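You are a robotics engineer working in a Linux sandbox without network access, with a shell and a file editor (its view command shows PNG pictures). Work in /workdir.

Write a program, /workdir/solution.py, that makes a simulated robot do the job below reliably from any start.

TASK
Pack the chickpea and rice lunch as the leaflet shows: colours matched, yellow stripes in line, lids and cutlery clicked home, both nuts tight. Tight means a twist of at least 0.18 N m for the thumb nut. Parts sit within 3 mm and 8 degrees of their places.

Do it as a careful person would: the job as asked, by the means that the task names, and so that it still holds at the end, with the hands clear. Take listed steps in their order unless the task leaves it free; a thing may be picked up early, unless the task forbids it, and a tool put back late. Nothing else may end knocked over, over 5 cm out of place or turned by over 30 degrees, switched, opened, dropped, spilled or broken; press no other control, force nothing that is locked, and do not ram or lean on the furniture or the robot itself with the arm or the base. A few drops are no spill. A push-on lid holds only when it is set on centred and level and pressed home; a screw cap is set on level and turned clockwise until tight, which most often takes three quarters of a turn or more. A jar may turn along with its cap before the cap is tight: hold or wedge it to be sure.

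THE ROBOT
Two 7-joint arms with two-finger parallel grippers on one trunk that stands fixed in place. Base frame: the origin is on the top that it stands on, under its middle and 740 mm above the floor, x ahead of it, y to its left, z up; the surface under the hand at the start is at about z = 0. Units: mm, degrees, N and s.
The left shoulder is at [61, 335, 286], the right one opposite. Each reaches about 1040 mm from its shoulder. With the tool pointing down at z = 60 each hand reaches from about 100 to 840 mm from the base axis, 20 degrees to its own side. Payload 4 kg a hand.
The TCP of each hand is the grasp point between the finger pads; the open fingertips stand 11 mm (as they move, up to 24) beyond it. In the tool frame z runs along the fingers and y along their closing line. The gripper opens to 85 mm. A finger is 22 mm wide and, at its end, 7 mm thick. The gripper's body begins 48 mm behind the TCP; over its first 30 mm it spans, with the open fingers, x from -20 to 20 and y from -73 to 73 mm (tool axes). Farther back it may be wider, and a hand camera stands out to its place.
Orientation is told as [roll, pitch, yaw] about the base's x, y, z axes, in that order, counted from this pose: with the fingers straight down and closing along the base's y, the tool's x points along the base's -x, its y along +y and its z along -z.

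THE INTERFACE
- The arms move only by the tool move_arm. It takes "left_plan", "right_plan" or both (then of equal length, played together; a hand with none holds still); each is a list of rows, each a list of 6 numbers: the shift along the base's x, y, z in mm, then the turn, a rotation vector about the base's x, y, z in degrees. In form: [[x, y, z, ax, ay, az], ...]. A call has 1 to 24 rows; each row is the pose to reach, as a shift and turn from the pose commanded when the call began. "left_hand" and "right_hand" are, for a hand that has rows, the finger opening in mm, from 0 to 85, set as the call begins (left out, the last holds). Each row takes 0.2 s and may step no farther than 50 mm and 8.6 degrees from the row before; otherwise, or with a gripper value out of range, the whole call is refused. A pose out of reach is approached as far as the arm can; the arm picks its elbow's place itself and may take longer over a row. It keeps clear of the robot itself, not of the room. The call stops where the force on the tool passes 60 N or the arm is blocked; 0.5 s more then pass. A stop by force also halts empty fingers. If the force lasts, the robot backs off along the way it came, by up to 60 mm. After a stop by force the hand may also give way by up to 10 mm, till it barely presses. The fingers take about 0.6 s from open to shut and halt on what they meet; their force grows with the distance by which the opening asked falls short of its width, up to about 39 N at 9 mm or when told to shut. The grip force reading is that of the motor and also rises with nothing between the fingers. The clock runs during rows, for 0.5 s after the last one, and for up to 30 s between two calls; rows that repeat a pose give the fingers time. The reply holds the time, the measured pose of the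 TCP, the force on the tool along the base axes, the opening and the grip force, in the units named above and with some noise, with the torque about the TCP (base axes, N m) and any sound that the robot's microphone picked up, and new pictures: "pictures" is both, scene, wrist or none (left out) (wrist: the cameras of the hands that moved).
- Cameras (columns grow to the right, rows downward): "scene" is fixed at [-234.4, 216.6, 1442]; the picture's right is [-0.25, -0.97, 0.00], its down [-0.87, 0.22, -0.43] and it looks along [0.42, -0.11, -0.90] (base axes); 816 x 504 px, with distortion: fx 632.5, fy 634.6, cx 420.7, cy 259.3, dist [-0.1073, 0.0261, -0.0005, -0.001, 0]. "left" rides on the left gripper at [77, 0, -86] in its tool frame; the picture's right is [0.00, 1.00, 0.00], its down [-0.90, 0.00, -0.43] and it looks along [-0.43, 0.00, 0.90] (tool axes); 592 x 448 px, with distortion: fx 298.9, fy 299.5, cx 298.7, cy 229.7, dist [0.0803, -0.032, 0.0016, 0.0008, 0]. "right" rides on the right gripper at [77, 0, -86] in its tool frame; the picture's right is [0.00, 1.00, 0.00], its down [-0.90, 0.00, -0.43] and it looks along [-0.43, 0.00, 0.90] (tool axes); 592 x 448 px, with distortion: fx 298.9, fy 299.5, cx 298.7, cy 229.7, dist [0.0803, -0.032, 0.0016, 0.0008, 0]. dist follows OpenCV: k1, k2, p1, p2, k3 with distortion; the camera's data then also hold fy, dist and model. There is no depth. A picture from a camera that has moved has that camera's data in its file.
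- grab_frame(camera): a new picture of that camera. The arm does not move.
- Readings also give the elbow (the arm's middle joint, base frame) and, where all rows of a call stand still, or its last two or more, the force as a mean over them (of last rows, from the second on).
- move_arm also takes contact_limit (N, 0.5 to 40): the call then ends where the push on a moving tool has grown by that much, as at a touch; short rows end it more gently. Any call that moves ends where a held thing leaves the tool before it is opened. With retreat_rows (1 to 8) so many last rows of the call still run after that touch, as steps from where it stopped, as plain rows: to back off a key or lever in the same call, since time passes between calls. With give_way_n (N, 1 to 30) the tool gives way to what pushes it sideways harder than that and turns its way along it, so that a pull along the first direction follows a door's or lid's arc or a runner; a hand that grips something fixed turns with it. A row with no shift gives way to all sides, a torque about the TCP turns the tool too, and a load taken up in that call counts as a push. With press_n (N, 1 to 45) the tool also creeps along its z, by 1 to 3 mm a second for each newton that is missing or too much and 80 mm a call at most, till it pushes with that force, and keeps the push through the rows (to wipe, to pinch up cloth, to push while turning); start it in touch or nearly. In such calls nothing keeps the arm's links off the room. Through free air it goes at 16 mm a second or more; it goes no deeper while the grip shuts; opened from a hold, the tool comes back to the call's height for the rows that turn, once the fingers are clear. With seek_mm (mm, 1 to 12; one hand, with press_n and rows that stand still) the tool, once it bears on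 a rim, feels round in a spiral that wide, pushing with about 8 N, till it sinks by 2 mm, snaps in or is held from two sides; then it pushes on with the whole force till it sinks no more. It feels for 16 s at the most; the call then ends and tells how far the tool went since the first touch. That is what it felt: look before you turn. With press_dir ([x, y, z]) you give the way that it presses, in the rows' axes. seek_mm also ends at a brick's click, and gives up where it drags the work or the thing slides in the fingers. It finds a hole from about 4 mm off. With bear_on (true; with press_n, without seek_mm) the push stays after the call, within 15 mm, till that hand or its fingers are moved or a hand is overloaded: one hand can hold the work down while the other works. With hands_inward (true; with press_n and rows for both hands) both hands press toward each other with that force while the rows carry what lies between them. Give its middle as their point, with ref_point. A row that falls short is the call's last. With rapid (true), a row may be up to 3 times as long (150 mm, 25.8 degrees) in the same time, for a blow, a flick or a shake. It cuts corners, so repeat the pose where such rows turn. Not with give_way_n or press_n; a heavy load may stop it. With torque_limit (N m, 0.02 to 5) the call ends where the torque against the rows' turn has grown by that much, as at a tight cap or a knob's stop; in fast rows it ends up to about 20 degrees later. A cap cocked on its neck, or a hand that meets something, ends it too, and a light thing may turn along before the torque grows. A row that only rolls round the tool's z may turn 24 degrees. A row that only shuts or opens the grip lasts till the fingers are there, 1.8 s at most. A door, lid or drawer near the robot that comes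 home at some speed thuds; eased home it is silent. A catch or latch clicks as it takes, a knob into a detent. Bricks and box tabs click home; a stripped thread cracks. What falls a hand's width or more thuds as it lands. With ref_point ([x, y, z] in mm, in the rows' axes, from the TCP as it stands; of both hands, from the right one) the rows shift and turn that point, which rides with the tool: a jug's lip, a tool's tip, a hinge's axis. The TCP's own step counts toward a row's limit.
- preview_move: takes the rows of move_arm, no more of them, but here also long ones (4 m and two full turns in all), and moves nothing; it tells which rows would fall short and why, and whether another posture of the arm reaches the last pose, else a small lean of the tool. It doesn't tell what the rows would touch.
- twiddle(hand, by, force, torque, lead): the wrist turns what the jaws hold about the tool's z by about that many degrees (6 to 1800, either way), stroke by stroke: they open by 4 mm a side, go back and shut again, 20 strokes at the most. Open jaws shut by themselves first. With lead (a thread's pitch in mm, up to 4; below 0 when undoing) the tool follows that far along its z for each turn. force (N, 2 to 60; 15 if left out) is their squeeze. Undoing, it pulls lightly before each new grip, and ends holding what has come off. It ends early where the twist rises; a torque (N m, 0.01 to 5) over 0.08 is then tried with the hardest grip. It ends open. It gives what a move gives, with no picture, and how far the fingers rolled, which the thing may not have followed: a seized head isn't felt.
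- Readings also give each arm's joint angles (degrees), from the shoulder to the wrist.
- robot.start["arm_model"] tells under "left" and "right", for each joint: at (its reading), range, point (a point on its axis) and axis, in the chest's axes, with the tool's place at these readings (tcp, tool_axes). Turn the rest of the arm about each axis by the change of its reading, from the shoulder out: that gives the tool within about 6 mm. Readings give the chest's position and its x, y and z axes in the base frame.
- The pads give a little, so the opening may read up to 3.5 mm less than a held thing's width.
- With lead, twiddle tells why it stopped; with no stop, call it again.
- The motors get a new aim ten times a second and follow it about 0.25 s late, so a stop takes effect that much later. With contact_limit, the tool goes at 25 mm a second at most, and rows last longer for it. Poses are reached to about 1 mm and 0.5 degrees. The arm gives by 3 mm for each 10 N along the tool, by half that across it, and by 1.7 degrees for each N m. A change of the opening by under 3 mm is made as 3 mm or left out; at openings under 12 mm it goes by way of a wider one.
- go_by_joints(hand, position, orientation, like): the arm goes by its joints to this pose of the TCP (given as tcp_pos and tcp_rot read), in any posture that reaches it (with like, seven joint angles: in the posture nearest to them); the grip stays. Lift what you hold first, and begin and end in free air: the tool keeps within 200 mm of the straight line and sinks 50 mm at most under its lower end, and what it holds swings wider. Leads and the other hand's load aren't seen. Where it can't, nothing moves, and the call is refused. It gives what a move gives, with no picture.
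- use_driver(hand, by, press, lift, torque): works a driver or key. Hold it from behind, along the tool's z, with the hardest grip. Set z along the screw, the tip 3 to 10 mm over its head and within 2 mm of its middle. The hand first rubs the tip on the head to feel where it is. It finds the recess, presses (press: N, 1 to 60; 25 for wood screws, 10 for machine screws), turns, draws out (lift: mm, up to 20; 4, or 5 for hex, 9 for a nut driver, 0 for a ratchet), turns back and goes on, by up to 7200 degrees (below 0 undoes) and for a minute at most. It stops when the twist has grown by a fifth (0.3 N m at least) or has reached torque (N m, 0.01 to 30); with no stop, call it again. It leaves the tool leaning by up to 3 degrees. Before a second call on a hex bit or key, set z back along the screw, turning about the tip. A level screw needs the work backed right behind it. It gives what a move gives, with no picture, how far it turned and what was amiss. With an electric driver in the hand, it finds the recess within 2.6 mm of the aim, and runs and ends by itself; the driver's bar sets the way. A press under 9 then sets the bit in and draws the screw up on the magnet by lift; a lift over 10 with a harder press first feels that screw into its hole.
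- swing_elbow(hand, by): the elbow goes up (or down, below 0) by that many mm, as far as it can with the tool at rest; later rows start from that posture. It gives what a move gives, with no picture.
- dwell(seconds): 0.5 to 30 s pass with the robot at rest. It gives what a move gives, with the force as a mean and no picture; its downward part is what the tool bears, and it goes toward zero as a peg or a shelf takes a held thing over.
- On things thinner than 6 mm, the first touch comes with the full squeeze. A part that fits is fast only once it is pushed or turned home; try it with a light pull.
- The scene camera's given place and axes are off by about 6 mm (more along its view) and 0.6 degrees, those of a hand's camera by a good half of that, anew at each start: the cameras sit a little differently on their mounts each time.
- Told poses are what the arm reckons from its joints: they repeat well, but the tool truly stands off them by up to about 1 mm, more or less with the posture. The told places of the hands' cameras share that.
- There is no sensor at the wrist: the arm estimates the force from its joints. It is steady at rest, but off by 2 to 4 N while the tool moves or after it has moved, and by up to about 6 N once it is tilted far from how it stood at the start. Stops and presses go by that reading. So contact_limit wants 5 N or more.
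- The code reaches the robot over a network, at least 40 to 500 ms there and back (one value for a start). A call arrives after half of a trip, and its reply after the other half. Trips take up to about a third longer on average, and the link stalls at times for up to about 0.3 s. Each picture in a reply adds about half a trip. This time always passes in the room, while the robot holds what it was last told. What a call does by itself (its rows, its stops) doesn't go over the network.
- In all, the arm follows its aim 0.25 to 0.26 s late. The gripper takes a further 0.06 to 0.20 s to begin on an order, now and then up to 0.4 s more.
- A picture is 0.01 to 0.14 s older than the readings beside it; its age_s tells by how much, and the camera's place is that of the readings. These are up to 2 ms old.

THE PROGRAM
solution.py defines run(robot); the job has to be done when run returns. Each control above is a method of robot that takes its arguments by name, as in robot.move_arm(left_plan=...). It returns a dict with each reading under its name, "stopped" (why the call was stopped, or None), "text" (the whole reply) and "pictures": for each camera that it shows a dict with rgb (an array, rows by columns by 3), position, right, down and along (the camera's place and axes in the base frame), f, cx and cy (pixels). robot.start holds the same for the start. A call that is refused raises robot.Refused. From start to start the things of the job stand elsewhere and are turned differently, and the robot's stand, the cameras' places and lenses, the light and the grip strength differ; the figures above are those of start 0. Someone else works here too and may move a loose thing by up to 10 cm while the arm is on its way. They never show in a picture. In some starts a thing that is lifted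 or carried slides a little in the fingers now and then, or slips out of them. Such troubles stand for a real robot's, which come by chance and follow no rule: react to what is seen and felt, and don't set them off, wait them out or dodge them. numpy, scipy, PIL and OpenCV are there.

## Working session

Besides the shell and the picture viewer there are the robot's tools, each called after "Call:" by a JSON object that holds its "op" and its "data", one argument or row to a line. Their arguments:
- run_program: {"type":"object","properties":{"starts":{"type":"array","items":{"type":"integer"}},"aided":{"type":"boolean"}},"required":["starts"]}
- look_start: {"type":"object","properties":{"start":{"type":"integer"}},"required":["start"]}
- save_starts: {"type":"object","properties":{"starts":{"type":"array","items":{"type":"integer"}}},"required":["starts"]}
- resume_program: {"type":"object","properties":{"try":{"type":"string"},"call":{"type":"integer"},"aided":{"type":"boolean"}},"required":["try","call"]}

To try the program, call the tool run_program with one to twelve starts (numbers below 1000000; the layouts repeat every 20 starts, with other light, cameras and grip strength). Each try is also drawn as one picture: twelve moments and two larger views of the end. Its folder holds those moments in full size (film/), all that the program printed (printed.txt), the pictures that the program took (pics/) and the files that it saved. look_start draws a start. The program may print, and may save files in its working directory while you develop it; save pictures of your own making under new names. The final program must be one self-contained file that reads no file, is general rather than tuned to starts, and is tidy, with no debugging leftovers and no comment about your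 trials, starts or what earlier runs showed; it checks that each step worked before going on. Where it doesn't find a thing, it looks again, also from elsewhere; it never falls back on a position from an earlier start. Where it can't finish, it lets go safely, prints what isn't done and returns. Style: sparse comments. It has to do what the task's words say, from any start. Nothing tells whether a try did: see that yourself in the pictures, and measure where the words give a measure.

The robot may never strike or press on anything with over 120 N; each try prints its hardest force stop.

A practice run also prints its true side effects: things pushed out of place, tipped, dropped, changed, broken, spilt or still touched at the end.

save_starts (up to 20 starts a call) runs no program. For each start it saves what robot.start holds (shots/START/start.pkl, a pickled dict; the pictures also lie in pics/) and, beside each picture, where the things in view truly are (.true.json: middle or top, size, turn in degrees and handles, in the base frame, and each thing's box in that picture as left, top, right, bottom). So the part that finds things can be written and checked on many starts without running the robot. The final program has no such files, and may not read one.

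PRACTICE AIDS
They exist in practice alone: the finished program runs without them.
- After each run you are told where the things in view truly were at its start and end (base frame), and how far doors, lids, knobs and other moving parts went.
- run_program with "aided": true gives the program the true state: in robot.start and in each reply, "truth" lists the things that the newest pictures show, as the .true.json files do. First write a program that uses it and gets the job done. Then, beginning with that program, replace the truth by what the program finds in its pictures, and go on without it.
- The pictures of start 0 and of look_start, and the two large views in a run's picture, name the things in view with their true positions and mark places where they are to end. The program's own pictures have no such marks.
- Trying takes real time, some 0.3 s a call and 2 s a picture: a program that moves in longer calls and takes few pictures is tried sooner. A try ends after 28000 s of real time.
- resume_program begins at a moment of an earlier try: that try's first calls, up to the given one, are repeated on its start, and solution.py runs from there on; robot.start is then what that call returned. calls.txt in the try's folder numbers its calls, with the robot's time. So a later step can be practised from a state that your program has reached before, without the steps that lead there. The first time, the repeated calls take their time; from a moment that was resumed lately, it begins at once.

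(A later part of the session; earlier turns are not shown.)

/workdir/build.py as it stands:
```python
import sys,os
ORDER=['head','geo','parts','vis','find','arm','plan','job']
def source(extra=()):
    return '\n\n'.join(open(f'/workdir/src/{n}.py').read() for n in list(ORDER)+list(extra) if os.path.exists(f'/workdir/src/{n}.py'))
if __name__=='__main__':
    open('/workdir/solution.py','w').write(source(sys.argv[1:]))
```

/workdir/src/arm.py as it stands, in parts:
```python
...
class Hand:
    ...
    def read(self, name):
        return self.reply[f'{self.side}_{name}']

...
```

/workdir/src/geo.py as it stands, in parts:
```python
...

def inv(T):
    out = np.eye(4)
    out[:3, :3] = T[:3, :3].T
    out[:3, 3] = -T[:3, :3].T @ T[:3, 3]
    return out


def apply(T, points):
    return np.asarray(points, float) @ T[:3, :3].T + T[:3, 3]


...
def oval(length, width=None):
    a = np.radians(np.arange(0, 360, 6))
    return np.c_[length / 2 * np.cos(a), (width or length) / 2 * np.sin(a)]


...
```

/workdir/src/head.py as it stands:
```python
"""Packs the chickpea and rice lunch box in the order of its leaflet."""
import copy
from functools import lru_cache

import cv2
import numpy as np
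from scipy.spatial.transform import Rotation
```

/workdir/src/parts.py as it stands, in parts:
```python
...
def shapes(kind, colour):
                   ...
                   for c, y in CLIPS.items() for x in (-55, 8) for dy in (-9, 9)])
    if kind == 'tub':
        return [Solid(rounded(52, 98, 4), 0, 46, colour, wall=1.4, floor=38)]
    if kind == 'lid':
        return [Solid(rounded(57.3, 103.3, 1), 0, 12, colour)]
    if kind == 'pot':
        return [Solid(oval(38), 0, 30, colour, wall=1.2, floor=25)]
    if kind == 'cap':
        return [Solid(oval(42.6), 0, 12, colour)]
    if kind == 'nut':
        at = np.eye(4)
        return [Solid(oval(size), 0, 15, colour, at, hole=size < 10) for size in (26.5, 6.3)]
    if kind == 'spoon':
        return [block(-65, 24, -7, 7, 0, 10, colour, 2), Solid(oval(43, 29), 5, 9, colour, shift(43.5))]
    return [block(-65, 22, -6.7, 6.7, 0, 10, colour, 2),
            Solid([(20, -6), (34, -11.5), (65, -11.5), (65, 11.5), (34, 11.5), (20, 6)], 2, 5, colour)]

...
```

```bash
cd /workdir; cat src/find.py src/arm.py
```

```text
# ---------------------------------------------------------------- finding things

CELL = 2.0
TABLE = (90.0, 720.0, -480.0, 780.0)
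FLAT = (8, 8, 0.05, 0.03, 0.03, 8)
FREE = (8, 8, 4, 8, 8, 8)


class Chart:
    """A top-down map, drawn from several views."""

    def __init__(self, views, bounds=TABLE):
        self.views, self.corner = views, np.array(bounds[::2])
        self.x, self.y = np.meshgrid(np.arange(*bounds[:2], CELL), np.arange(*bounds[2:], CELL), indexing='ij')
        self.layers = {}

    def layer(self, z):
        if z not in self.layers:
            points = np.stack([self.x, self.y, np.full_like(self.x, z)], -1)
            self.layers[z] = []
            for view in self.views:
                uv = view.project(points).astype(np.float32)
                sight = view.pose[:3, 3] - points
                steep = sight[..., 2] / np.linalg.norm(sight, axis=-1)
                self.layers[z].append((uv, (view.clear(uv) * steep ** 4).astype(np.float32)))
        return self.layers[z]

    def map(self, colours, levels):
        """Where the views show one of the colours at all these heights."""
        total, weights = np.zeros(self.x.shape, np.float32), np.full(self.x.shape, 1e-3, np.float32)
        for k, view in enumerate(self.views):
            image = np.minimum(sum(view.mask(c) for c in colours), 1)
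            weight = np.min([self.layer(z)[k][1] for z in levels], 0)
            total += weight * np.min([view.sample(self.layer(z)[k][0], image) for z in levels], 0)
            weights += weight
        return total / weights

    def cells(self, points):
        index = np.round((np.asarray(points)[..., :2] - self.corner) / CELL).astype(int)
        return tuple(np.moveaxis(np.clip(index, 0, np.array(self.x.shape) - 1), -1, 0))

    def footprint(self, part, pose, grow=0.0):
        image = np.zeros(self.x.shape, np.uint8)
        hull = cv2.convexHull(np.stack(self.cells(apply(pose, part.skin))[::-1], 1).astype(np.int32))
        cv2.fillConvexPoly(image, hull, 1)
        if grow:
            cv2.polylines(image, [hull], True, 1, int(2 * grow / CELL))
        return image > 0

    def candidates(self, part, taken, count=4):
        """Poses where the map looks most like the part."""
        levels = [MAT + part.height - 4] + [MAT + 3] * (part.height > 20 and part.looks != ('grain',))
        image = self.map(part.looks, levels) * ~taken
        half = int(part.radius / CELL) + 7
        yaws = np.arange(0, 180 if part.colour == 'teal' else max(part.period, 1), 600 / max(part.radius, 60))
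        scores = []
        for yaw in yaws:
            shape = np.zeros((2 * half + 1, 2 * half + 1), np.uint8)
            for solid in part.solids:
                corners = apply(turn(z=yaw) @ solid.at, np.c_[solid.outline, np.zeros(len(solid.outline))])
                cv2.fillConvexPoly(shape, np.round(16 * (corners[:, 1::-1] / CELL + half)).astype(np.int32), 1, shift=4)
            band = cv2.dilate(shape, cv2.getStructuringElement(cv2.MORPH_ELLIPSE, (9, 9))) - shape
            scores.append(cv2.filter2D(image, -1, shape / shape.sum() - band / band.sum(), borderType=cv2.BORDER_CONSTANT))
        scores = np.array(scores)
        best, found = scores.max(0), []
        while len(found) < count and best.max() > 0.15:
            cell = np.unravel_index(best.argmax(), best.shape)
            pose = shift(self.x[cell], self.y[cell], MAT) @ turn(z=yaws[scores[:, cell[0], cell[1]].argmax()])
            found.append((best[cell], pose))
            best[np.hypot(self.x - pose[0, 3], self.y - pose[1, 3]) < max(0.8 * part.radius, 25)] = 0
        return found


def fit(part, views, guess, spread, stages, obstacles=()):
    """The part's pose that suits the views best, and how well the pictures bear it out."""
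    middle = shift(z=part.height / 2)
    cameras = [inv(v.pose) for v in views]

    def pose(x):
        return guess @ middle @ twist(x[:3], x[3:]) @ inv(middle)

    x, support, count = align(lambda x: [Sighting(v, part, pose(x), obstacles) for v in views],
                              lambda x: [c @ pose(x) for c in cameras], spread, stages)
    return pose(x), support * ramp(count, 0, 15)


def best_views(views, part, pose, obstacles, count=3):
    """The views of one hand that show most of the part."""
    points = apply(pose, part.skin[::len(part.skin) // 24])
    merits = []
    for view in views:
        shown = view.clear(view.project(points)[None])[0] * ~view.hidden(points, obstacles)
        merits.append(shown.mean() ** 2 / distance(view.pose, pose))
    order = np.argsort(merits)[::-1]
    first = views[order[0]]
    return [views[k] for k in order if views[k].mount is first.mount and merits[k] >= 0.5 * merits[order[0]]][:count]


def marks(part, views, pose):
    """How well the coloured marks on a tier or the cover agree with the pose."""
    total = 0.0
    for solid in part.solids:
        if solid.colour not in (None, 'teal'):
            points = apply(pose @ solid.at, np.c_[solid.points - 1.3 * solid.normals, np.full(len(solid.points), solid.high)])
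            total += sum(v.sample(v.project(points)[None], v.mask(solid.colour)).mean() for v in views)
    return total


def search(chart, wanted, known, taken):
    """Gives poses to those wanted parts that the chart's views show; the surest go first."""
    obstacles = [(s, p.pose) for p in known for s in p.solids[:1]]
    taken = taken.copy()
    for part in known:
        taken |= chart.footprint(part, part.pose)
    offers = []
    for part in wanted:
        for score, guess in chart.candidates(part, taken):
            views = best_views(chart.views, part, guess, obstacles)
            if part.colour == 'teal':
                pose = fit(part, views, guess, FLAT, (6, 3), obstacles)[0]
                pose = max((pose, pose @ turn(z=180)), key=lambda p: marks(part, views, p))
                pose, support = fit(part, views, pose, FLAT, (3, 1.5), obstacles)
                support += 0.2
            else:
                pose, support = fit(part, views, guess, FREE, (4, 2, 1), obstacles)
            if support > 0.45 and support + score > 0.85:
                offers.append((support + 0.3 * score, part, pose))
    found = []
    for merit, part, pose in sorted(offers, key=lambda offer: -offer[0]):
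        shape = chart.footprint(part, pose)
        if part not in found and taken[shape].mean() < 0.3:
            part.pose, part.merit = pose, merit
            taken |= shape
            found.append(part)
    return found


class Ground:
    """The mat, the bare table and the leaflet, as the first survey shows them."""

    def __init__(self, chart):
        self.chart = chart
        self.mat = cv2.medianBlur(chart.map(('mat',), (MAT,)), 5) > 0.4
        self.bare = cv2.medianBlur(chart.map(('wood',), (MAT,)), 5) > 0.6
        self.leaflet, self.behind = [], np.zeros(chart.x.shape, bool)
        paper = cv2.morphologyEx(np.uint8(chart.map(('paper',), (MAT,)) > 0.4), cv2.MORPH_CLOSE, np.ones((5, 5)))
        count, labels, stats, _ = cv2.connectedComponentsWithStats(paper)
        widest = 1 + stats[1:, cv2.CC_STAT_WIDTH].argmax() if count > 1 else 0
        if widest and stats[widest, cv2.CC_STAT_WIDTH] * CELL > 250:
            sheet = labels == widest
            foot = np.percentile(np.where(sheet, chart.x, np.inf).min(0)[sheet.any(0)], 30)
            edge = chart.y[sheet & (np.abs(chart.x - foot - 6) < 7)]
            left, right = edge.max(), min(edge.min(), edge.max() - 420)
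            profile = [(foot, 0), (foot + 200, 0), (foot + 200, 290), (foot + 90, 290)]
            self.leaflet = [(Solid(profile, -left, -right, at=turn(x=90)), np.eye(4))]
            self.behind = (chart.x > foot) & (chart.y < left + 0.5 * (chart.x - foot))
            self.foot = foot, left, right

    def level(self, points):
        return np.where(self.bare[self.chart.cells(points)], 0, MAT)
# ---------------------------------------------------------------- the arms

DOWN = np.diag([-1.0, 1, -1, 1])
WRIST, NEAR, FAR = 310.0, 260.0, 712.0


class Trouble(Exception):
    """A step did not go as planned."""


def tool(x, y, z, yaw, pitch=0.0):
    return shift(x, y, z) @ turn(z=yaw) @ turn(y=pitch) @ DOWN


def raised(pose, by):
    return shift(z=by) @ pose


def between(A, B, share):
    step = twist(degrees=share * rotvec(B @ inv(A))) @ A
    step[:3, 3] = A[:3, 3] + share * (B[:3, 3] - A[:3, 3])
    return step


def paced(poses, step=42.0, swing=7.5):
    """Rows along a path that start and end softly."""
    cost = np.cumsum([0] + [max(distance(A, B) / step, angle(A, B) / swing, 1e-6) for A, B in zip(poses, poses[1:])])
    count = int(np.ceil(1.4 * cost[-1]))
    time = np.arange(1, count + 1) / count
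    places = np.interp(cost[-1] * (time - 0.4 * np.sin(2 * np.pi * time) / (2 * np.pi)), cost, np.arange(len(poses)))
    starts = np.minimum(places.astype(int), len(poses) - 2)
    return [between(poses[k], poses[k + 1], p - k) for k, p in zip(starts, places)]


class Hand:
    """One arm: the pose last commanded, its camera's mount and what it holds."""

    def __init__(self, robot, side):
        self.robot, self.side = robot, side
        self.sign = 1 if side == 'left' else -1
        self.shoulder = np.array([61, 335 * self.sign, 286.0])
        parks = [tool(x, y * self.sign, 380, 180 + 60 * self.sign) for x, y in ((90, 790), (420, 640))]
        eye = robot.start['pictures']['scene']['position']
        self.park = parks[int(np.linalg.norm(raised(parks[0], 150)[:3, 3] - eye) < 330)]
        self.mount = np.zeros(6)
        self.mat = np.array([0.18, 0.32, 4.8])
        self.load = self.hold = None
        self.take(robot.start, moved=True)
        self.opening = 85.0

    def take(self, reply, moved=False):
        self.reply = reply
        self.pose = shift(*self.read('tcp_pos'))
        self.pose[:3, :3] = Rotation.from_euler('xyz', self.read('tcp_rot'), degrees=True).as_matrix() @ DOWN[:3, :3]
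        if moved:
            self.aim = self.pose

    def read(self, name):
        return self.reply[f'{self.side}_{name}']

    def polar(self, pose):
        """The wrist's distance and bearing from the shoulder, the TCP's height, the hand's roll and its lean."""
        out = apply(pose, (0, 0, -WRIST)) - self.shoulder
        bearing, yaw = np.degrees(np.arctan2(out[1], out[0])), yaw_of(pose)
        return np.r_[np.hypot(*out[:2]), bearing, pose[2, 3], (yaw - bearing) % 360, rotvec(turn(z=-yaw) @ pose @ DOWN)]

    def from_polar(self, polar):
        """The pose with these figures, drawn into reach."""
        radius, bearing, z, roll = polar[:4]
        pose = turn(z=bearing + roll) @ twist(degrees=polar[4:]) @ DOWN
        back = -WRIST * pose[:3, 2]
        rise = z + back[2] - self.shoulder[2]
        radius = np.clip(radius, np.sqrt(max(NEAR ** 2 - rise ** 2, 170 ** 2)), np.sqrt(FAR ** 2 - rise ** 2))
        pose[:2, 3] = self.shoulder[:2] + radius * np.array([np.cos(np.radians(bearing)), np.sin(np.radians(bearing))]) - back[:2]
        pose[2, 3] = z
        return pose

    def strain(self, pose):
        """How awkward a pose is for the arm; infinite out of its reach."""
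        span = np.linalg.norm(apply(pose, (0, 0, -WRIST)) - self.shoulder)
        roll = abs(self.polar(pose)[3] - 180)
        if not NEAR <= span <= FAR or roll > 160:
            return np.inf
        return 2 * ramp(span, 370, NEAR) ** 2 + ramp(span, 660, FAR) + 2 * ramp(roll, 120, 160) ** 2

    def route(self, goal, height):
        """Up to the height, round the shoulder and down to the goal."""
        a, b = self.polar(self.aim), self.polar(goal)
        up, over = a.copy(), b.copy()
        up[2], over[2] = max(height, a[2]), max(height, b[2])
        legs = []
        for start, end in ((a, up), (up, over), (over, b)):
            count = int(np.ceil(np.max(np.abs(end - start) / (25, 3, 25, 10, 4, 4, 4))))
            legs.append([self.from_polar(start + (end - start) * (k + 1) / count) for k in range(count)])
        return [self.aim, *legs[0], *legs[1], *legs[2], goal], legs[0][-1:] + legs[1]

    def reaches(self, path):
        picks = np.unique(np.linspace(1, len(path) - 1, 24).round().astype(int))
        return 'short' not in self.robot.preview_move(**{f'{self.side}_plan': self.rows([path[k] for k in picks])})['text']

    def raise_elbow(self):
        """Swings the elbow back up if it has strayed to a side."""
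        line = apply(self.pose, (0, 0, -WRIST)) - self.shoulder
        line /= np.linalg.norm(line)
        out = self.read('elbow') - self.shoulder
        out -= (out @ line) * line
        sag = np.linalg.norm(out) * np.hypot(*line[:2]) - out[2]
        if sag > 0.12 * np.linalg.norm(out):
            self.take(self.robot.swing_elbow(hand=self.side, by=float(max(sag, 10))))

    def rows(self, poses):
        rows, last = [], np.zeros(3)
        for pose in poses:
            spin = rotvec(pose @ inv(self.aim))
            last = min((spin, spin * (1 - 360 / (np.linalg.norm(spin) + 1e-9)) if spin.any() else spin),
                       key=lambda s: np.linalg.norm(s - last))
            rows.append([float(v) for v in np.r_[pose[:3, 3] - self.aim[:3, 3], last]])
        return rows

    def play(self, poses, opening=None, pictures=None, **options):
        """Runs through the poses; tells why the arm stopped early, if it did."""
        if opening is not None:
            self.opening = options[f'{self.side}_hand'] = float(np.clip(opening, 0, 85))
        for k in range(0, len(poses), 20):
            if pictures and k + 20 >= len(poses):
                options['pictures'] = pictures
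            line = [self.aim] + poses[k:k + 20]
            self.take(self.robot.move_arm(**{f'{self.side}_plan': self.rows(line[1:])}, **options))
            self.aim = line[-1]
            if self.reply['stopped']:
                line = [between(A, B, share) for A, B in zip(line, line[1:]) for share in np.linspace(0, 1, 21)]
                self.aim = min(line, key=lambda p: distance(p, self.pose))
                return self.reply['stopped']
        return None

    def follow(self, path, opening=None, look=False, step=42.0):
        """Moves through free air."""
        poses = paced(path, step)
        stopped = self.play(poses + poses[-1:] * (2 * look), opening, 'wrist' if look else None)
        if stopped or distance(self.pose, self.aim) > 5 or angle(self.pose, self.aim) > 3:
            self.aim = self.pose
            raise Trouble(f'the {self.side} arm did not get through ({stopped or "it fell short"})')
        return self.view() if look else None

    def go(self, goal, opening=None, look=False, step=42.0):
        return self.follow([self.aim, goal], opening, look, step)

    def feel(self, goal, limit, step=2.0):
        """Goes straight towards the goal until the push grows by the limit; tells whether it did."""
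        count = int(np.ceil(distance(self.aim, goal) / step + 0.01))
        return bool(self.play([between(self.aim, goal, (k + 1) / count) for k in range(count)], contact_limit=limit))

    def view(self):
        view = View(self.reply['pictures'][self.side], self.pose[:3, 3], self.read('finger_gap'), self.mount, self.mat)
        self.mat = view.mat
        return view

    def unwind(self):
        """Takes up the posture with the elbow high and every joint far from its limits."""
        if self.aim[2, 3] < 360:
            polar = self.polar(self.aim)
            polar[2] = 370
            self.play(paced([self.aim, self.from_polar(polar)]))
        pose = tool(330, 335 * self.sign + 70, 350, 90 * self.sign)
        self.take(self.robot.go_by_joints(hand=self.side, position=[float(v) for v in pose[:3, 3]],
                                          orientation=[0, 0, 90 * self.sign],
                                          like=[-14, 0, 0, 100, 0, 80, 90 + 14 * self.sign]))
        self.aim = pose
```

```bash
cd /workdir; cat src/plan.py src/job.py
```

```text
# ---------------------------------------------------------------- grips and free room

# kind: width between the pads, height of the fingertips, spots (x, y), headings of the hand
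GRIPS = {'tub': (52.0, 27.0, [(0, y) for y in (0, 10, -10, 21, -21)], (90, -90)),
         'lid': (57.3, 2.0, [(0, y) for y in (0, 10, -10, 21, -21)], (90, -90)),
         'shallow': (2.4, 20.0, [(x, y) for x in (0, 20, -20) for y in (56.8, -56.8)], (0, 180)),
         'cover': (13.0, 20.0, [(0, 0)], (0, 180)),
         'pot': (38.0, 12.0, [(0, 0)], range(0, 360, 15)),
         'cap': (42.6, 2.0, [(0, 0)], range(0, 360, 15)),
         'nut': (26.5, 3.0, [(0, 0)], range(0, 360, 15)),
         'fork': (13.4, 1.8, [(-23, 0)], (0, 180)),
         'spoon': (14.0, 1.8, [(-23, 0)], (0, 180))}


def grips(part):
    """Poses of the tool in the part's frame, each with its cost and its lean."""
    width, height, spots, headings = GRIPS[part.kind]
    for pitch in (0, 10, -10, 20, -20, 30, -30, 40, -40):
        lift = 11 * np.sin(np.radians(abs(pitch))) * (height < 10)
        for x, y in spots:
            off = np.hypot(x - spots[0][0], abs(y) - abs(spots[0][1]))
            for yaw in headings:
                yield (abs(pitch) / 10 + off / 20, abs(pitch),
                       tool(x, y, height + lift, yaw, pitch) @ shift(z=-fingertip(width)))


@lru_cache(None)
def hand_skin(gap):
    return np.vstack([solid.skin(12) for solid in gripper(gap)])


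class Scene:
    """Where everything is thought to be."""

    def __init__(self):
        self.parts = kit()
        self.deep, self.shallow, self.cover = self.parts[:3]
        self.ground = None
        self.fixtures = [(Solid(oval(104), 0, 345), shift(60, y)) for y in (-332, 332)]
        self.packed = [self.deep]

    def named(self, name):
        return next(p for p in self.parts if p.name == name and p not in self.packed)

    def standing(self, but=None):
        return [p for p in self.parts if p.pose is not None and p is not but]

    def obstacles(self, but=None, near=None, reach=200.0):
        return [(s, p.pose) for p in self.standing(but) if near is None or distance(p.pose, near) < reach + p.radius
                for s in p.solids if s.radius > 12]

    def room(self, pose, gap, but=None):
        """The hand's least distance from the things and the leaflet."""
        least = 50.0
        points = [apply(p.pose, p.skin) for p in self.standing(but) if distance(p.pose, pose) < 260 + p.radius]
        if points:
            points = apply(inv(pose), np.vstack(points))
            for solid in gripper(round(gap)):
                near = points[np.linalg.norm(points - solid.middle, axis=1) < solid.radius + least]
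                least = min(least, solid.clearance(np.eye(4), near).min(initial=least))
        for solid, at in self.fixtures:
            least = min(least, solid.clearance(at, apply(pose, hand_skin(round(gap)))).min())
        return least

    def headroom(self, pose, gap):
        """The hand's height over the mat or the table."""
        points = apply(pose, hand_skin(round(gap)))
        return (points[:, 2] - self.ground.level(points)).min()

    def passes(self, hand, pose, margin=18.0):
        """Whether the hand and its load keep this far above the things and off the leaflet."""
        points = apply(pose, hand_skin(round(GRIPS[hand.load.kind][0] if hand.load else 85))[::3])
        if hand.load:
            points = np.vstack([points, apply(pose @ hand.hold, hand.load.skin[::3])])
        if points[:, 2].min() < 62:
            return False
        for part in self.standing(hand.load):
            low = points[points[:, 2] < part.pose[2, 3] + part.skin[:, 2].max() + margin]
            local = apply(inv(part.pose), low)[:, :2]
            if (np.abs(local) < np.abs(part.skin[:, :2]).max(0) + margin).all(1).any():
                return False
        return all(s.clearance(at, points).min() > 10 for s, at in self.fixtures)
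# ---------------------------------------------------------------- the job

SURVEY = {'left': [(330, 580), (540, 450), (300, 350), (300, 120), (540, 200)],
          'right': [(300, -260), (540, -180), (520, 50), (300, -40)]}


def note(*words):
    pass


class Packer(Scene):
    def __init__(self, robot):
        super().__init__()
        self.robot = robot
        self.hands = [Hand(robot, 'left'), Hand(robot, 'right')]
        self.busy = None

    # ---- getting about

    def use(self, hand):
        if self.busy not in (None, hand):
            self.travel(self.busy, self.busy.park)
        self.busy = hand

    def travel(self, hand, goal, opening=None, look=False):
        """Goes to the goal over everything that stands in the way."""
        self.use(hand)
        hand.raise_elbow()
        lowest = min(hand.aim[2, 3], goal[2, 3]) if self.ground else 330
        for height in np.r_[np.arange(lowest, 350, 20), 350]:
            path, crossing = hand.route(goal, height)
            if all(self.passes(hand, p) for p in crossing):
                break
        else:
            path = hand.route(goal, max(lowest, 190))[0]
            note('no clear way')
        if not hand.reaches(path):
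            raise Trouble(f'the {hand.side} arm cannot get there')
        return hand.follow(path, opening, look)

    def viewpoint(self, hand, pose, up, back=0.0):
        """The nearest pose above the given one that is within reach and clear of things."""
        polar = hand.polar(raised(pose, up) @ shift(x=-back))
        polar[3] = np.clip(polar[3], 20, 340)
        changes = sorted(((out, rise) for out in (0, -30, 30, -60, 60, -90) for rise in range(0, 200, 15)),
                         key=lambda c: 1.5 * abs(c[0]) + c[1])
        for out, rise in changes:
            pose = hand.from_polar(polar + (out, 0, rise, 0, 0, 0, 0))
            if self.passes(hand, pose):
                return pose
        raise Trouble('there is no room to look from')

    # ---- looking

    def survey(self):
        views = []
        for hand in self.hands:
            views += [self.travel(hand, tool(x, y, 330, 90 * hand.sign), look=True) for x, y in SURVEY[hand.side]]
        return views

    def take_stock(self):
        for hand in self.hands[::-1]:
            hand.unwind()
            hand.follow(hand.route(hand.park, 340)[0])
        views = self.survey()
        chart = Chart(views)
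        self.ground = Ground(chart)
        self.fixtures += self.ground.leaflet
        for group in (self.parts[:3], self.parts[3:], self.parts):
            search(chart, [p for p in group if p.pose is None], self.standing(), self.ground.behind)
        self.calibrate(self.hands[1], self.cover)
        self.calibrate(self.hands[0], self.deep)
        for part in self.standing():
            obstacles = self.obstacles(part, part.pose)
            part.pose = fit(part, best_views(views, part, part.pose, obstacles), part.pose,
                            FLAT if part.colour == 'teal' else FREE, (3, 1.5), obstacles)[0]

    def calibrate(self, hand, part):
        """Finds how the camera truly sits on the hand, from views of a part all round."""
        bearing = hand.polar(part.pose @ DOWN)[1]
        views = [self.travel(hand, self.viewpoint(hand, tool(*part.pose[:3, 3], bearing + roll), height), look=True)
                 for roll, height in ((320, 190), (230, 130), (140, 190), (50, 130))]
        guess, obstacles = levelled(part.pose, MAT), self.obstacles(part, part.pose)

        def pose(x):
            hand.mount[:] = x[6:]
            return guess @ twist(x[:3], x[3:6])

        x, support, _ = align(lambda x: [Sighting(v, part, pose(x), obstacles) for v in views],
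                              lambda x: [inv(inv(pose(x)) @ v.pose) for v in views],
                              (8, 8, 0.01, 0.02, 0.02, 3, 4, 4, 4, 0.5, 0.5, 0.5), (8, 5, 3, 1.5, 1, 1))
        part.pose = pose(x)
        note('mount', hand.side, x, support, part.pose)

    def measure(self, part, views, obstacles):
        """The pose of a loose part: flat on the mat or the table if that suits the views, else leaning."""
        free, support = fit(part, views, part.pose, FREE, (6, 3, 1.5, 1), obstacles)
        level = MAT if free[2, 3] > MAT / 2 else 0
        flat, flat_support = fit(part, views, levelled(free, level), FLAT, (2, 1), obstacles)
        note('measure', part.name, free, support, flat, flat_support)
        return (flat, flat_support) if flat_support > support - 0.04 and tilt_of(free) < 4 else (free, support)

    def measure_box(self, views, hand, stages=(4, 2, 1)):
        """Fits everything that is packed so far as one body."""
        loose = [(s, p.pose) for p in self.standing() if p not in self.packed and distance(p.pose, self.deep.pose) < 250
                 for s in p.solids[:1]]
        if hand.load:
            loose += [(s, views[0].tool @ hand.hold) for s in hand.load.solids]
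        box = Assembly(self.packed)
        pose, support = fit(box, views, levelled(self.deep.pose, MAT), (3, 3, 0.1, 0.01, 0.01, 2), stages, loose)
        note('box', pose, inv(self.deep.pose) @ pose, support)
        if support > 0.2:
            change = pose @ inv(self.deep.pose)
            for part in self.packed:
                part.pose = change @ part.pose
        return support

    def measure_load(self, hand, view):
        """Finds how the load lies in the fingers."""
        part = hand.load
        centre = shift(z=fingertip(GRIPS[part.kind][0]) - 8)
        camera, guess = inv(view.pose) @ view.tool, hand.hold

        def hold(x):
            return centre @ twist(x[:3], x[3:]) @ inv(centre) @ guess

        x, support, count = align(lambda x: [Sighting(view, part, view.tool @ hold(x))], lambda x: [camera @ hold(x)],
                                  (2, 0.5, 0.1, 0.1, 0.1, 1), (4, 2, 1, 1))
        note('load', part.name, x, support, count)
        hand.hold = hold(x)
        return support

    # ---- choosing a grip

    def seats(self, part, seat):
        steps = {0: range(0, 360, 15), 180: (0, 180), 360: (0,)}[part.period]
        return [seat @ turn(z=step) for step in steps]

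    def crowding(self, part, pose, opening):
        """The cost of having the hand there; infinite where it would touch."""
        least = min(self.room(raised(pose, up), opening, part) for up in (0, 25, 50))
        return np.inf if least < 1.5 else 2 * ramp(least, 6, 1.5) + 0.3 * ramp(least, 20, 6)

    def plans(self, part, seat, hands, lean):
        """The cheapest hand, grip and seat with which the part can be both taken and set down."""
        width = GRIPS[part.kind][0]
        offers = []
        for hand in hands:
            for cost, pitch, grip in grips(part):
                if pitch <= lean:
                    cost += hand.strain(part.pose @ grip) + 0.5 * (hand.strain(raised(part.pose @ grip, 60)) == np.inf)
                    if cost < np.inf:
                        offers.append((cost, hand, grip))
        best, settings = (np.inf, None, None, None), {}
        for cost, hand, grip in sorted(offers, key=lambda offer: offer[0]):
            if cost >= best[0]:
                break
            lift = max(0, 1.5 - self.headroom(part.pose @ grip, width))
            grip = raised(grip, lift)
            cost += lift / 3 + self.crowding(part, part.pose @ grip, width + 12)
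            for place in self.seats(part, seat) if cost < best[0] else ():
                pose = place @ grip
                key = (hand.side, *np.round(pose[:3, :3].ravel(), 2), *np.round(pose[:2, 3]))
                if key not in settings:
                    settings[key] = hand.strain(pose) + 0.5 * hand.strain(raised(pose, 90))
                    if settings[key] < np.inf:
                        settings[key] += self.crowding(part, pose, width + 6)
                if cost + settings[key] < best[0]:
                    best = (cost + settings[key], hand, grip, place)
        return best

    # ---- handling

    def inspect(self, hand, part, grip):
        """Measures the part from two near views on the way down to it."""
        pose = part.pose @ grip
        views = [self.travel(hand, self.viewpoint(hand, pose, 110, 45), 85, look=True)]
        obstacles = self.obstacles(part, part.pose)
        part.pose, support = fit(part, views, part.pose, (8, 8, 1, 1, 1, 8), (8, 4, 2), obstacles)
        views.append(self.travel(hand, self.viewpoint(hand, part.pose @ grip, 60, -10), look=True))
        part.pose, support = self.measure(part, views, obstacles)
        return support

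    def pick(self, hand, part, grip):
        width = GRIPS[part.kind][0]
        pose = part.pose @ grip
        self.travel(hand, raised(pose, 60), width + 14)
        hand.go(raised(pose, 25))
        stopped = hand.play(paced([hand.aim, pose], 6), contact_limit=8)
        if stopped:
            raise Trouble(f'the fingers met something over the {part.name}')
        hand.play([hand.aim] * 2, 0)
        note('grip', part.name, hand.read('finger_gap'), hand.read('grip_force'), hand.read('force'))
        if abs(hand.read('finger_gap') - width + 1) > 4:
            raise Trouble(f'the grip missed the {part.name}')
        hand.load, hand.hold, part.pose = part, inv(hand.pose) @ part.pose, None
        self.measure_load(hand, hand.go(raised(pose, 40), look=True, step=20))
```

```bash
cd /workdir; cat src/x_log.py src/x_mech.py lg.sh sv.py lib.py t7.py; tail -40 runs/012_start4/log.txt
```

```text
import pickle, re, traceback
_LOG = open('log.txt', 'w'); _VIEWS = []
def _f(w):
    if isinstance(w, np.ndarray) and w.shape == (4, 4):
        r = rotvec(w @ DOWN if w[2, 2] < 0 else w)
        return '[%.1f %.1f %.1f y%.1f t%.1f]' % (*w[:3, 3], yaw_of(w), min(tilt_of(w), 180 - tilt_of(w)))
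    if isinstance(w, np.ndarray): return '(' + ' '.join('%.2f' % v for v in w.ravel()) + ')'
    if isinstance(w, (float, np.floating)): return '%.2f' % w
    return str(w)
def note(*words):
    print(' '.join(_f(w) for w in words), file=_LOG, flush=True)
class Spy:
    def __init__(s, robot): s.r = robot; s.start = robot.start; s.Refused = robot.Refused; s.n = 0; s.calls = open('replies.txt', 'w')
    def __getattr__(s, name):
        f = getattr(s.r, name)
        def call(**k):
            s.n += 1; r = f(**k)
            o = {a: b for a, b in k.items() if not a.endswith('_plan')}
            print(s.n, name, o, '=>', r.get('text'), file=s.calls, flush=True)
            m = re.findall(r'(?im)^.*(?:sound|heard|click|thud|crack).*$', r.get('text', ''))
            if r.get('stopped') or m: note('  call', s.n, name, r.get('stopped'), [x[-120:] for x in m])
            s.last = r
            return r
        return call
_view = Hand.view
def _logged_view(self):
    v = _view(self)
    ok, jpg = cv2.imencode('.png', self.reply['pictures'][self.side]['rgb'])
    pic = dict(self.reply['pictures'][self.side], rgb=jpg)
    _VIEWS.append(dict(side=self.side, pic=pic, tcp=self.pose[:3, 3].copy(), gap=self.read('finger_gap'), mount=self.mount.copy(), mat=v.mat, call=self.robot.n,
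                       load=self.load and self.load.name, hold=self.hold, parts=[(p.name, p.pose, p in _JOB[0].packed) for p in _JOB[0].parts] if _JOB else None))
    note('  view', len(_VIEWS) - 1, 'call', self.robot.n, self.side, self.pose, self.pose[:3, 3] - self.aim[:3, 3], [round(j) for j in self.read('joint angles')])
    return v
Hand.view = _logged_view
_JOB = []
def _finish():
    pickle.dump(_VIEWS, open('views.pkl', 'wb'))
def seat_of(J, part):
    if part.kind == 'tub': return J.deep.pose @ shift(FRAMES[part.colour], 0, FLOOR), 6
    if part.kind == 'lid': return [p for p in J.packed if p.name == part.colour + ' tub'][0].pose @ shift(z=38), 8
    if part.kind == 'shallow': return J.deep.pose @ shift(z=DEEP), ROD_TOP - DEEP
    if part.kind == 'pot': return J.shallow.pose @ shift(*RINGS[part.colour], FLOOR), 6
    if part.kind == 'cap': return [p for p in J.packed if p.name == part.colour + ' pot'][0].pose @ shift(z=22), 8
    if part.kind == 'cover': return J.deep.pose @ shift(z=DEEP + SHALLOW), ROD_TOP - DEEP - SHALLOW
    if part.kind == 'nut': return J.deep.pose @ shift(ROD * (1 if sum(p.kind == 'nut' for p in J.packed) else -1), 0, ROD_TOP), 0
    return J.cover.pose @ shift(0, CLIPS[part.colour], PLATE), 8
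def state(hand, tag, seat):
    note('   ', tag, inv(seat) @ hand.pose @ hand.hold, 'F', hand.read('force'), 'M', hand.read('moment'), 'gap', hand.read('finger_gap'), 'aim', hand.aim[:3, 3] - hand.pose[:3, 3])
def do(J, name):
    part = J.named(name); seat, entry = seat_of(J, part); width = GRIPS[part.kind][0]
    cost, hand, grip, place = J.plans(part, seat, J.hands, 40)
    note('=====', name, cost, hand.side, grip)
    J.inspect(hand, part, grip)
    cost, hand, grip, place = J.plans(part, seat, [hand], 40)
    rel = inv(seat) @ place
    J.pick(hand, part, grip)
    over = max(entry + 8, 66 if part.kind == 'tub' else 0)
    v = J.travel(hand, raised(place, over) @ inv(hand.hold), look=True)
    for k in range(2):
        J.measure_load(hand, v); J.measure_box([v], hand)
        place = seat_of(J, part)[0] @ rel
        state(hand, 'hover', place)
        v = hand.go(raised(place, entry + 4) @ inv(hand.hold), look=True, step=20)
    J.measure_load(hand, v); J.measure_box([v], hand)
    place = seat_of(J, part)[0] @ rel
    state(hand, 'hover', place)
    hand.go(raised(place, entry + 3) @ inv(hand.hold))
    t = hand.feel(raised(place, max(entry - 8, -10)) @ inv(hand.hold), 6, 1); state(hand, 'feel %d' % t, place)
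    if not t:
        t = hand.feel(raised(place, -10) @ inv(hand.hold), 6, 3); state(hand, 'feel %d' % t, place)
    if part.kind in ('lid', 'cap', 'fork', 'spoon'):
        for f in (10, 16, 24, 32):
            t = hand.feel(raised(hand.aim, -38), f, 2); state(hand, 'press%d %d' % (f, t), place)
            if 'heard' in hand.reply['text']: break
    if part.kind == 'nut':
        for k in range(3):
            hand.take(J.robot.twiddle(hand=hand.side, by=1800, force=15, torque=0.25, lead=1.0), moved=True); note([l for l in hand.reply['text'].split(chr(10)) if not l.startswith(('left_', 'right_', 'chest'))]); state(hand, 'twiddled', place)
    v = hand.play([hand.aim] * 2, width + 7, pictures='wrist'); hand.view()
    part.pose = hand.pose @ hand.hold; hand.load = None; J.packed.append(part)
    hand.go(raised(hand.aim, 60), step=20)
    views = [J.travel(hand, J.viewpoint(hand, tool(*part.pose[:3, 3], yaw_of(hand.aim)), h, b), 85, look=True) for h, b in ((110, -15), (140, 40))]
    J.packed.pop(); obs = J.obstacles(part, part.pose)
    p, part.pose = part.pose, None
    J.measure_box(views, hand); place = seat_of(J, part)[0] @ rel
    part.pose, sup = fit(part, views, place, (2, 2, 2, 2, 2, 2), (3, 1.5, 1), obs); J.packed.append(part)
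    note('RESULT', name, inv(place) @ part.pose, sup)
    part.pose = place @ levelled(inv(place) @ part.pose, 0)
def run(robot):
    J = Packer(Spy(robot)); _JOB.append(J)
    try:
        J.take_stock()
        for name in ['white tub', 'red tub', 'white lid', 'red lid', 'shallow'] + [f'{c} {k}' for k in ('pot', 'cap') for c in RINGS] + ['cover', 'nut', 'nut', 'fork', 'spoon']:
            do(J, name)
    except Exception:
        note(traceback.format_exc())
    _finish()
d=${2:-$(ls -d runs/* | tail -1)}; sed -n "/$1/,\$p" $d/log.txt | grep -vE "^  view|^box|^load|measure|the force on the tool changed.*\[\]" | sed 's/ M \[.*gap/ gap/; s/ aim.*//; s/stopped in row.*got//' | cut -c1-260; grep "would fall" $d/replies.txt | cut -c1-300
from lib import *
import sys
V=runviews(sys.argv[1]); ids=[int(a) for a in sys.argv[2].split(',')]; mode=sys.argv[3] if len(sys.argv)>3 else 'o'
S=float(sys.argv[4]) if len(sys.argv)>4 else 1.5; box=[int(a) for a in sys.argv[5].split(',')] if len(sys.argv)>5 else [0,0,592,448]
ims=[overlay(V[i],S,box) if mode=='o' else cv2.resize(V[i].rgb.astype(np.uint8)[box[1]:box[3],box[0]:box[2]],None,fx=S,fy=S,interpolation=cv2.INTER_CUBIC) for i in ids]
sheet(ims,'a',min(len(ims),max(1,int(1850/ims[0].shape[1]))),labels=ids)
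import build,os
for _n in build.ORDER:
    _f=f'/workdir/src/{_n}.py'
    if os.path.exists(_f): exec(compile(open(_f).read(),_f,'exec'))
from tl import load,sheet
import pickle,time
np.set_printoptions(precision=2,suppress=True,linewidth=170)
def oldviews(L):
    M={'left':np.zeros(6),'right':np.zeros(6)}; out=[]
    for t,c,r in L:
        if t=='truth': continue
        p=r['pictures'][c]; A=np.stack([p['right'],p['down'],p['along']],1)@CAMERA[:3,:3].T
        v=View(p,p['position']-A@CAMERA[:3,3],85,M[c],(.18,.32,4.8)); v.tag=t; v.side=c; out.append(v)
    return out,M
def draw(view,items,S=3,box=None,pad=25,hand=False):
    im=cv2.resize(view.rgb.astype(np.uint8),None,fx=S,fy=S,interpolation=cv2.INTER_CUBIC); U=[]
    for part,pose,obs in items:
        s=Sighting(view,part,pose,obs)
        if not s.expected: continue
        pl=inv(view.pose)@pose; s.search(pl,3); sup=s.support(pl); U.append(s.start)
        for u,k in zip(s.start,sup): cv2.circle(im,tuple(np.round(((u+.5)*S-.5)*8).astype(int)),10,(255*(1-k),255*k,255*(1-k)),-1,cv2.LINE_AA,3)
    if hand:
        for s in gripper(view.gap)[:-3]:
            u=view.project(apply(view.tool,s.skin(3))); cv2.polylines(im,[cv2.convexHull(np.round((u+.5)*S).astype(np.int32))],True,(0,255,255),1)
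    if box is None and U and not hand:
        U=np.vstack(U); lo=np.maximum(U.min(0)-pad,0); hi=U.max(0)+pad; box=[*lo,*hi]
    if box is not None:
        b=(np.array(box)*S).astype(int); im=im[b[1]:b[3],b[0]:b[2]]
    return im
def fitsize(im,w,h):
    s=min(w/im.shape[1],h/im.shape[0]); return cv2.resize(im,None,fx=s,fy=s,interpolation=cv2.INTER_AREA if s<1 else cv2.INTER_CUBIC)
import json,glob
def surveyviews(st):
    if os.path.exists(f'/workdir/runs/006_start{st}'):
        M={'left':np.zeros(6),'right':np.zeros(6)}; V=[]
        for s,p,tcp,gap in pickle.load(open(f'/workdir/runs/006_start{st}/survey.pkl','rb')):
            v=View(p,tcp,gap,M[s],(.18,.32,4.8)); v.side=s; V.append(v)
        return V,M
    V,M=oldviews(load(f'004_start{st}')); return [v for v in V if v.tag=='survey'],M
TN={'deep lunch tier':'deep','shallow lunch tier':'shallow','lunch box cover':'cover','rice tub':'white tub','chickpea tub':'red tub','rice tub lid':'white lid','chickpea tub lid':'red lid','cilantro pot':'green pot','lemon pot':'yellow pot','yogurt pot':'blue pot','chili pot':'orange pot','lunch spoon':'spoon','lunch fork':'fork','thumb nut':'nut',**{f'{c} pot cap':f'{c} cap' for c in RINGS}}
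def truth(st):
    T={}
    for f in glob.glob(f'/workdir/shots/{st%20}/pics/*.true.json'):
        for t in json.load(open(f))['things']: T[TN.get(t['name'],t['name'])]=t
    return T
def runviews(run):
    out=[]
    for d in pickle.load(open(f'/workdir/runs/{run}/views.pkl','rb')):
        v=View(dict(d['pic'],rgb=cv2.imdecode(d['pic']['rgb'],1)),d['tcp'],d['gap'],d['mount'],d['mat']); v.d=d; v.side=d['side']; out.append(v)
    return out
def state_of(v):
    K=kit(); packed=[]
    for p,(n,pose,pk) in zip(K,v.d['parts']):
        p.pose=pose
        if pk: packed.append(p)
    load=next((p for p in K if p.name==v.d['load'] and p.pose is None),None)
    return K,packed,load
def overlay(v,S=2,box=None):
    K,packed,load=state_of(v); items=[]; obs=[]
    if load: items.append((load,v.tool@v.d['hold'],[])); obs=[(s,v.tool@v.d['hold']) for s in load.solids]
    if packed[0].pose is not None: items.append((Assembly(packed),packed[0].pose,obs))
    items+=[(p,p.pose,obs) for p in K if p not in packed and p.pose is not None and distance(p.pose,v.tool)<200]
    return draw(v,items,S,box or [0,0,592,448])
from lib import *
exec(open('src/x_mech.py').read())
import sys
class R: 
    start=pickle.load(open('shots/0/start.pkl','rb'))
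for st in map(int,sys.argv[1:]):
    V,M=surveyviews(st); J=Packer(R); J.ground=Ground(Chart(V)); t0=time.time()
    for p,(n,pose) in zip(J.parts,pickle.load(open(f'v/found{st}.pkl','rb'))): p.pose=pose if tilt_of(pose)>5 else levelled(pose,MAT if pose[2,3]>1 else 0)
    out=[]
    for name in ['white tub', 'red tub', 'white lid', 'red lid', 'shallow'] + [f'{c} {k}' for k in ('pot', 'cap') for c in RINGS] + ['cover', 'nut', 'nut', 'fork', 'spoon']:
        part=J.named(name); seat,e=seat_of(J,part)
        cost,hand,grip,place=J.plans(part,seat,J.hands,40)
        if cost>1.5: out.append(f"{name}:{cost:.1f}"+(f"{hand.side[0]}{180-tilt_of(grip):.0f}" if hand else f"{np.round(part.pose[:2,3])}"))
        part.pose=seat; J.packed.append(part)
    print(st,f'{time.time()-t0:.0f}s',' '.join(out))
    hover [2.0 -0.9 11.9 y1.3 t27.7] F [-3.7, 2.4, 4.4] M [-0.05, 0.07, 0.14] gap 43.50 aim (0.62 -0.24 -0.26)
  view 130 call 415 left [443.5 193.5 124.1 y-179.8 t0.5] (-0.22 0.43 1.07) [33, 27, 18, 110, -11, 44, -9]
load green cap (1.31 -0.03 0.00 0.00 -0.01 0.00) 0.42 63
box [464.5 149.2 6.0 y-91.7 t0.0] [-1.7 0.2 -0.0 y-1.1 t22.8] 0.16
    hover [-1.0 -0.6 8.8 y0.5 t27.7] F [-1.9, 2.8, 6.4] M [-0.03, 0.0, -0.04] gap 43.50 aim (0.22 -0.43 -1.07)
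  call 417 move_arm stopped in row 4 (left hand): the force on the tool changed by as much as was asked; the commanded pose now lies on the row's line, as far along as the tool got ['heard: snap']
    feel 1 [-0.3 -1.2 7.9 y0.5 t27.7] F [-0.7, 1.6, 2.9] M [-0.07, -0.02, 0.0] gap 43.50 aim (-0.19 -1.05 -1.07)
  call 418 move_arm stopped in row 4 (left hand): the force on the tool changed by as much as was asked; the commanded pose now lies on the row's line, as far along as the tool got []
    press10 1 [-0.2 -1.1 8.0 y0.5 t27.8] F [-1.8, 2.4, 1.8] M [-0.23, -0.11, 0.03] gap 43.50 aim (0.01 -0.85 -1.07)
  call 419 move_arm stopped in row 6 (left hand): the force on the tool changed by as much as was asked; the commanded pose now lies on the row's line, as far along as the tool got []
    press16 1 [0.2 -0.8 7.6 y0.2 t27.7] F [-2.1, 3.0, 0.7] M [-0.04, -0.14, 0.0] gap 43.50 aim (0.41 -0.75 -0.67)
  call 420 move_arm stopped in row 7 (left hand): the force on the tool changed by as much as was asked; the commanded pose now lies on the row's line, as far along as the tool got []
    press24 1 [1.3 -0.7 6.8 y0.1 t27.7] F [-3.9, 4.2, 2.6] M [-0.12, -0.02, 0.0] gap 43.50 aim (1.41 -0.55 0.04)
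  call 421 move_arm stopped in row 15 (left hand): the force on the tool changed by as much as was asked; the commanded pose now lies on the row's line, as far along as the tool got []
    press32 1 [-0.4 -0.6 -2.1 y0.1 t27.7] F [-3.1, 1.6, 4.3] M [0.15, -0.22, -0.08] gap 42.90 aim (-0.19 -0.55 -0.03)
  view 131 call 422 left [442.7 193.7 111.8 y179.8 t0.5] (0.19 0.65 0.03) [32, 28, 17, 111, -11, 42, -9]
  view 132 call 425 left [459.1 193.1 194.2 y179.8 t0.2] (0.34 -0.51 -0.68) [32, 22, 18, 102, -8, 57, -11]
  view 133 call 427 left [403.8 193.7 224.4 y179.8 t0.2] (0.04 -0.09 -0.48) [36, 14, 18, 108, -5, 59, -16]
box [466.8 150.5 6.0 y-90.5 t0.0] [-3.0 2.3 -0.0 y0.2 t22.8] 0.23
RESULT green cap [2.6 -0.7 -0.1 y-0.3 t48.3] 0.65
===== cover 0.15 right [0.0 0.0 44.5 y-0.0 t0.0]
  view 134 call 433 right [461.4 -256.6 160.5 y-96.9 t0.6] (0.25 0.10 0.01) [-7, 26, -24, 105, 13, 52, 61]
  view 135 call 435 right [467.6 -203.0 110.6 y-97.0 t0.9] (-0.02 -0.53 -0.59) [2, 33, -22, 106, 15, 45, 52]
measure cover [466.3 -212.7 6.6 y-97.2 t0.2] 0.71 [466.3 -212.7 6.0 y-97.2 t0.0] 0.71
grip cover 12.20 44.20 [-0.8, 2.3, -0.1]
  view 136 call 441 right [466.8 -212.6 90.3 y-96.9 t0.4] (0.47 0.12 -0.23) [1, 34, -21, 108, 17, 42, 51]
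load cover (0.44 0.06 -0.37 -0.08 -0.02 -0.37) 0.46 306
Traceback (most recent call last):
  File "solution.py", line 1249, in run
    do(J, name)
    ~~^^^^^^^^^
  File "solution.py", line 1214, in do
    v = J.travel(hand, raised(place, over) @ inv(hand.hold), look=True)
  File "solution.py", line 994, in travel
    return hand.follow(path, opening, look)
           ~~~~~~~~~~~^^^^^^^^^^^^^^^^^^^^^
  File "solution.py", line 843, in follow
    raise Trouble(f'the {self.side} arm did not get through ({stopped or "it fell short"})')
<run_path>.Trouble: the right arm did not get through (it fell short)
```

```bash
cd /workdir; python3 - <<'E'
import re
p='src/geo.py'; s=open(p).read()
a=s.index('def inv(T):'); b=s.index('def apply(')
s=s[:a]+s[b:]
open(p,'w').write(s)
p='src/head.py'; s=open(p).read()
s=s.replace('import numpy as np\n','import numpy as np\nfrom numpy.linalg import inv\n'); open(p,'w').write(s)
p='src/parts.py'; s=open(p).read(); s=s.replace('oval(42.6)','oval(43.6)'); open(p,'w').write(s)
p='src/plan.py'; s=open(p).read(); s=s.replace("'cap': (42.6","'cap': (43.6"); open(p,'w').write(s)
E
grep -n "^box" runs/012_start4/log.txt | awk '{print $11}' | tr '\n' ' '; python3 build.py x_log x_mech
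```

```text
t0.0] t0.0] t0.0] t0.0] t0.0] t0.0] t0.0] t0.0] t0.0] t0.0] t0.0] t0.0] t0.0] t0.0] t0.0] t0.0] t0.0] t0.0] t0.0] t0.0] t0.0] t0.0] t0.0] t0.0] t0.0] t0.0] t0.0] t0.0] t0.0] t0.0] t0.0] t0.0] t0.0] t0.1] t0.1] t0.1] t0.2] t0.3] t0.4] t0.5] t0.7] t1.0] t1.4] t2.0] t2.9] t4.1] t5.8] t8.2] t11.5] t16.2] t22.8] t22.8] 
```

Call:
{"op": "run_program", "data": {
  "starts": [4]
}}

```text
start 4: the program ran to its end; ended at 648 s after 343 calls; force stops 0; side effects: none; picture: runs/013_start4/film.png
truly, at the start (base frame, mm): deep lunch tier middle [464.0, 151.0, 70.0], turned -89.0 degrees; rice tub middle [300.0, 574.0, 29.0], turned 36.0 degrees; chickpea tub middle [351.0, 459.0, 29.0], turned 86.0 degrees; shallow lunch tier middle [497.0, 420.0, 28.0], turned -101.0 degrees; cilantro pot middle [344.0, -186.0, 21.0], turned 10.0 degrees; lemon pot middle [389.0, -39.0, 21.0], turned -71.0 degrees; yogurt pot middle [335.0, -103.0, 21.0], turned 116.0 degrees; chili pot middle [192.0, -18.0, 21.0], turned -4.0 degrees; lunch box cover middle [466.0, -212.0, 24.0], turned -97.0 degrees; rice tub lid middle [187.0, 306.0, 12.0], turned -35.0 degrees; chickpea tub lid middle [327.0, 327.0, 12.0], turned -129.0 degrees; green pot cap middle [182.0, -171.0, 11.0], turned -45.0 degrees; yellow pot cap middle [276.0, -302.0, 10.0], turned 75.0 degrees; blue pot cap middle [254.0, -86.0, 12.0], turned -89.0 degrees; orange pot cap middle [180.0, 54.0, 11.0], turned 70.0 degrees; lunch spoon middle [213.0, 155.0, 12.0], turned -31.0 degrees
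truly, at the end (base frame, mm): deep lunch tier middle [464.0, 151.0, 70.0], turned -89.0 degrees; shallow lunch tier middle [464.0, 151.0, 90.0], turned -89.0 degrees; cilantro pot middle [438.0, 195.0, 87.0], turned 163.0 degrees; lemon pot middle [440.0, 105.0, 87.0], turned 76.0 degrees; yogurt pot middle [490.0, 195.0, 87.0], turned -82.0 degrees; chili pot middle [491.0, 106.0, 87.0], turned 122.0 degrees; lunch box cover middle [466.0, -212.0, 24.0], turned -97.0 degrees; green pot cap middle [182.0, -171.0, 11.0], turned -45.0 degrees; yellow pot cap middle [276.0, -302.0, 10.0], turned 75.0 degrees; blue pot cap middle [496.0, 194.0, 104.0], turned 46.0 degrees; orange pot cap middle [491.0, 106.0, 100.0], turned -90.0 degrees; lunch spoon middle [213.0, 155.0, 12.0], turned -31.0 degrees; lunch fork middle [306.0, 129.0, 12.0], turned -89.0 degrees; thumb nut middle [558.0, 223.0, 14.0], turned 73.0 degrees; thumb nut middle [292.0, -180.0, 14.0], turned -89.0 degrees; beige work board middle [466.0, 151.0, 3.0], turned -89.0 degrees
```

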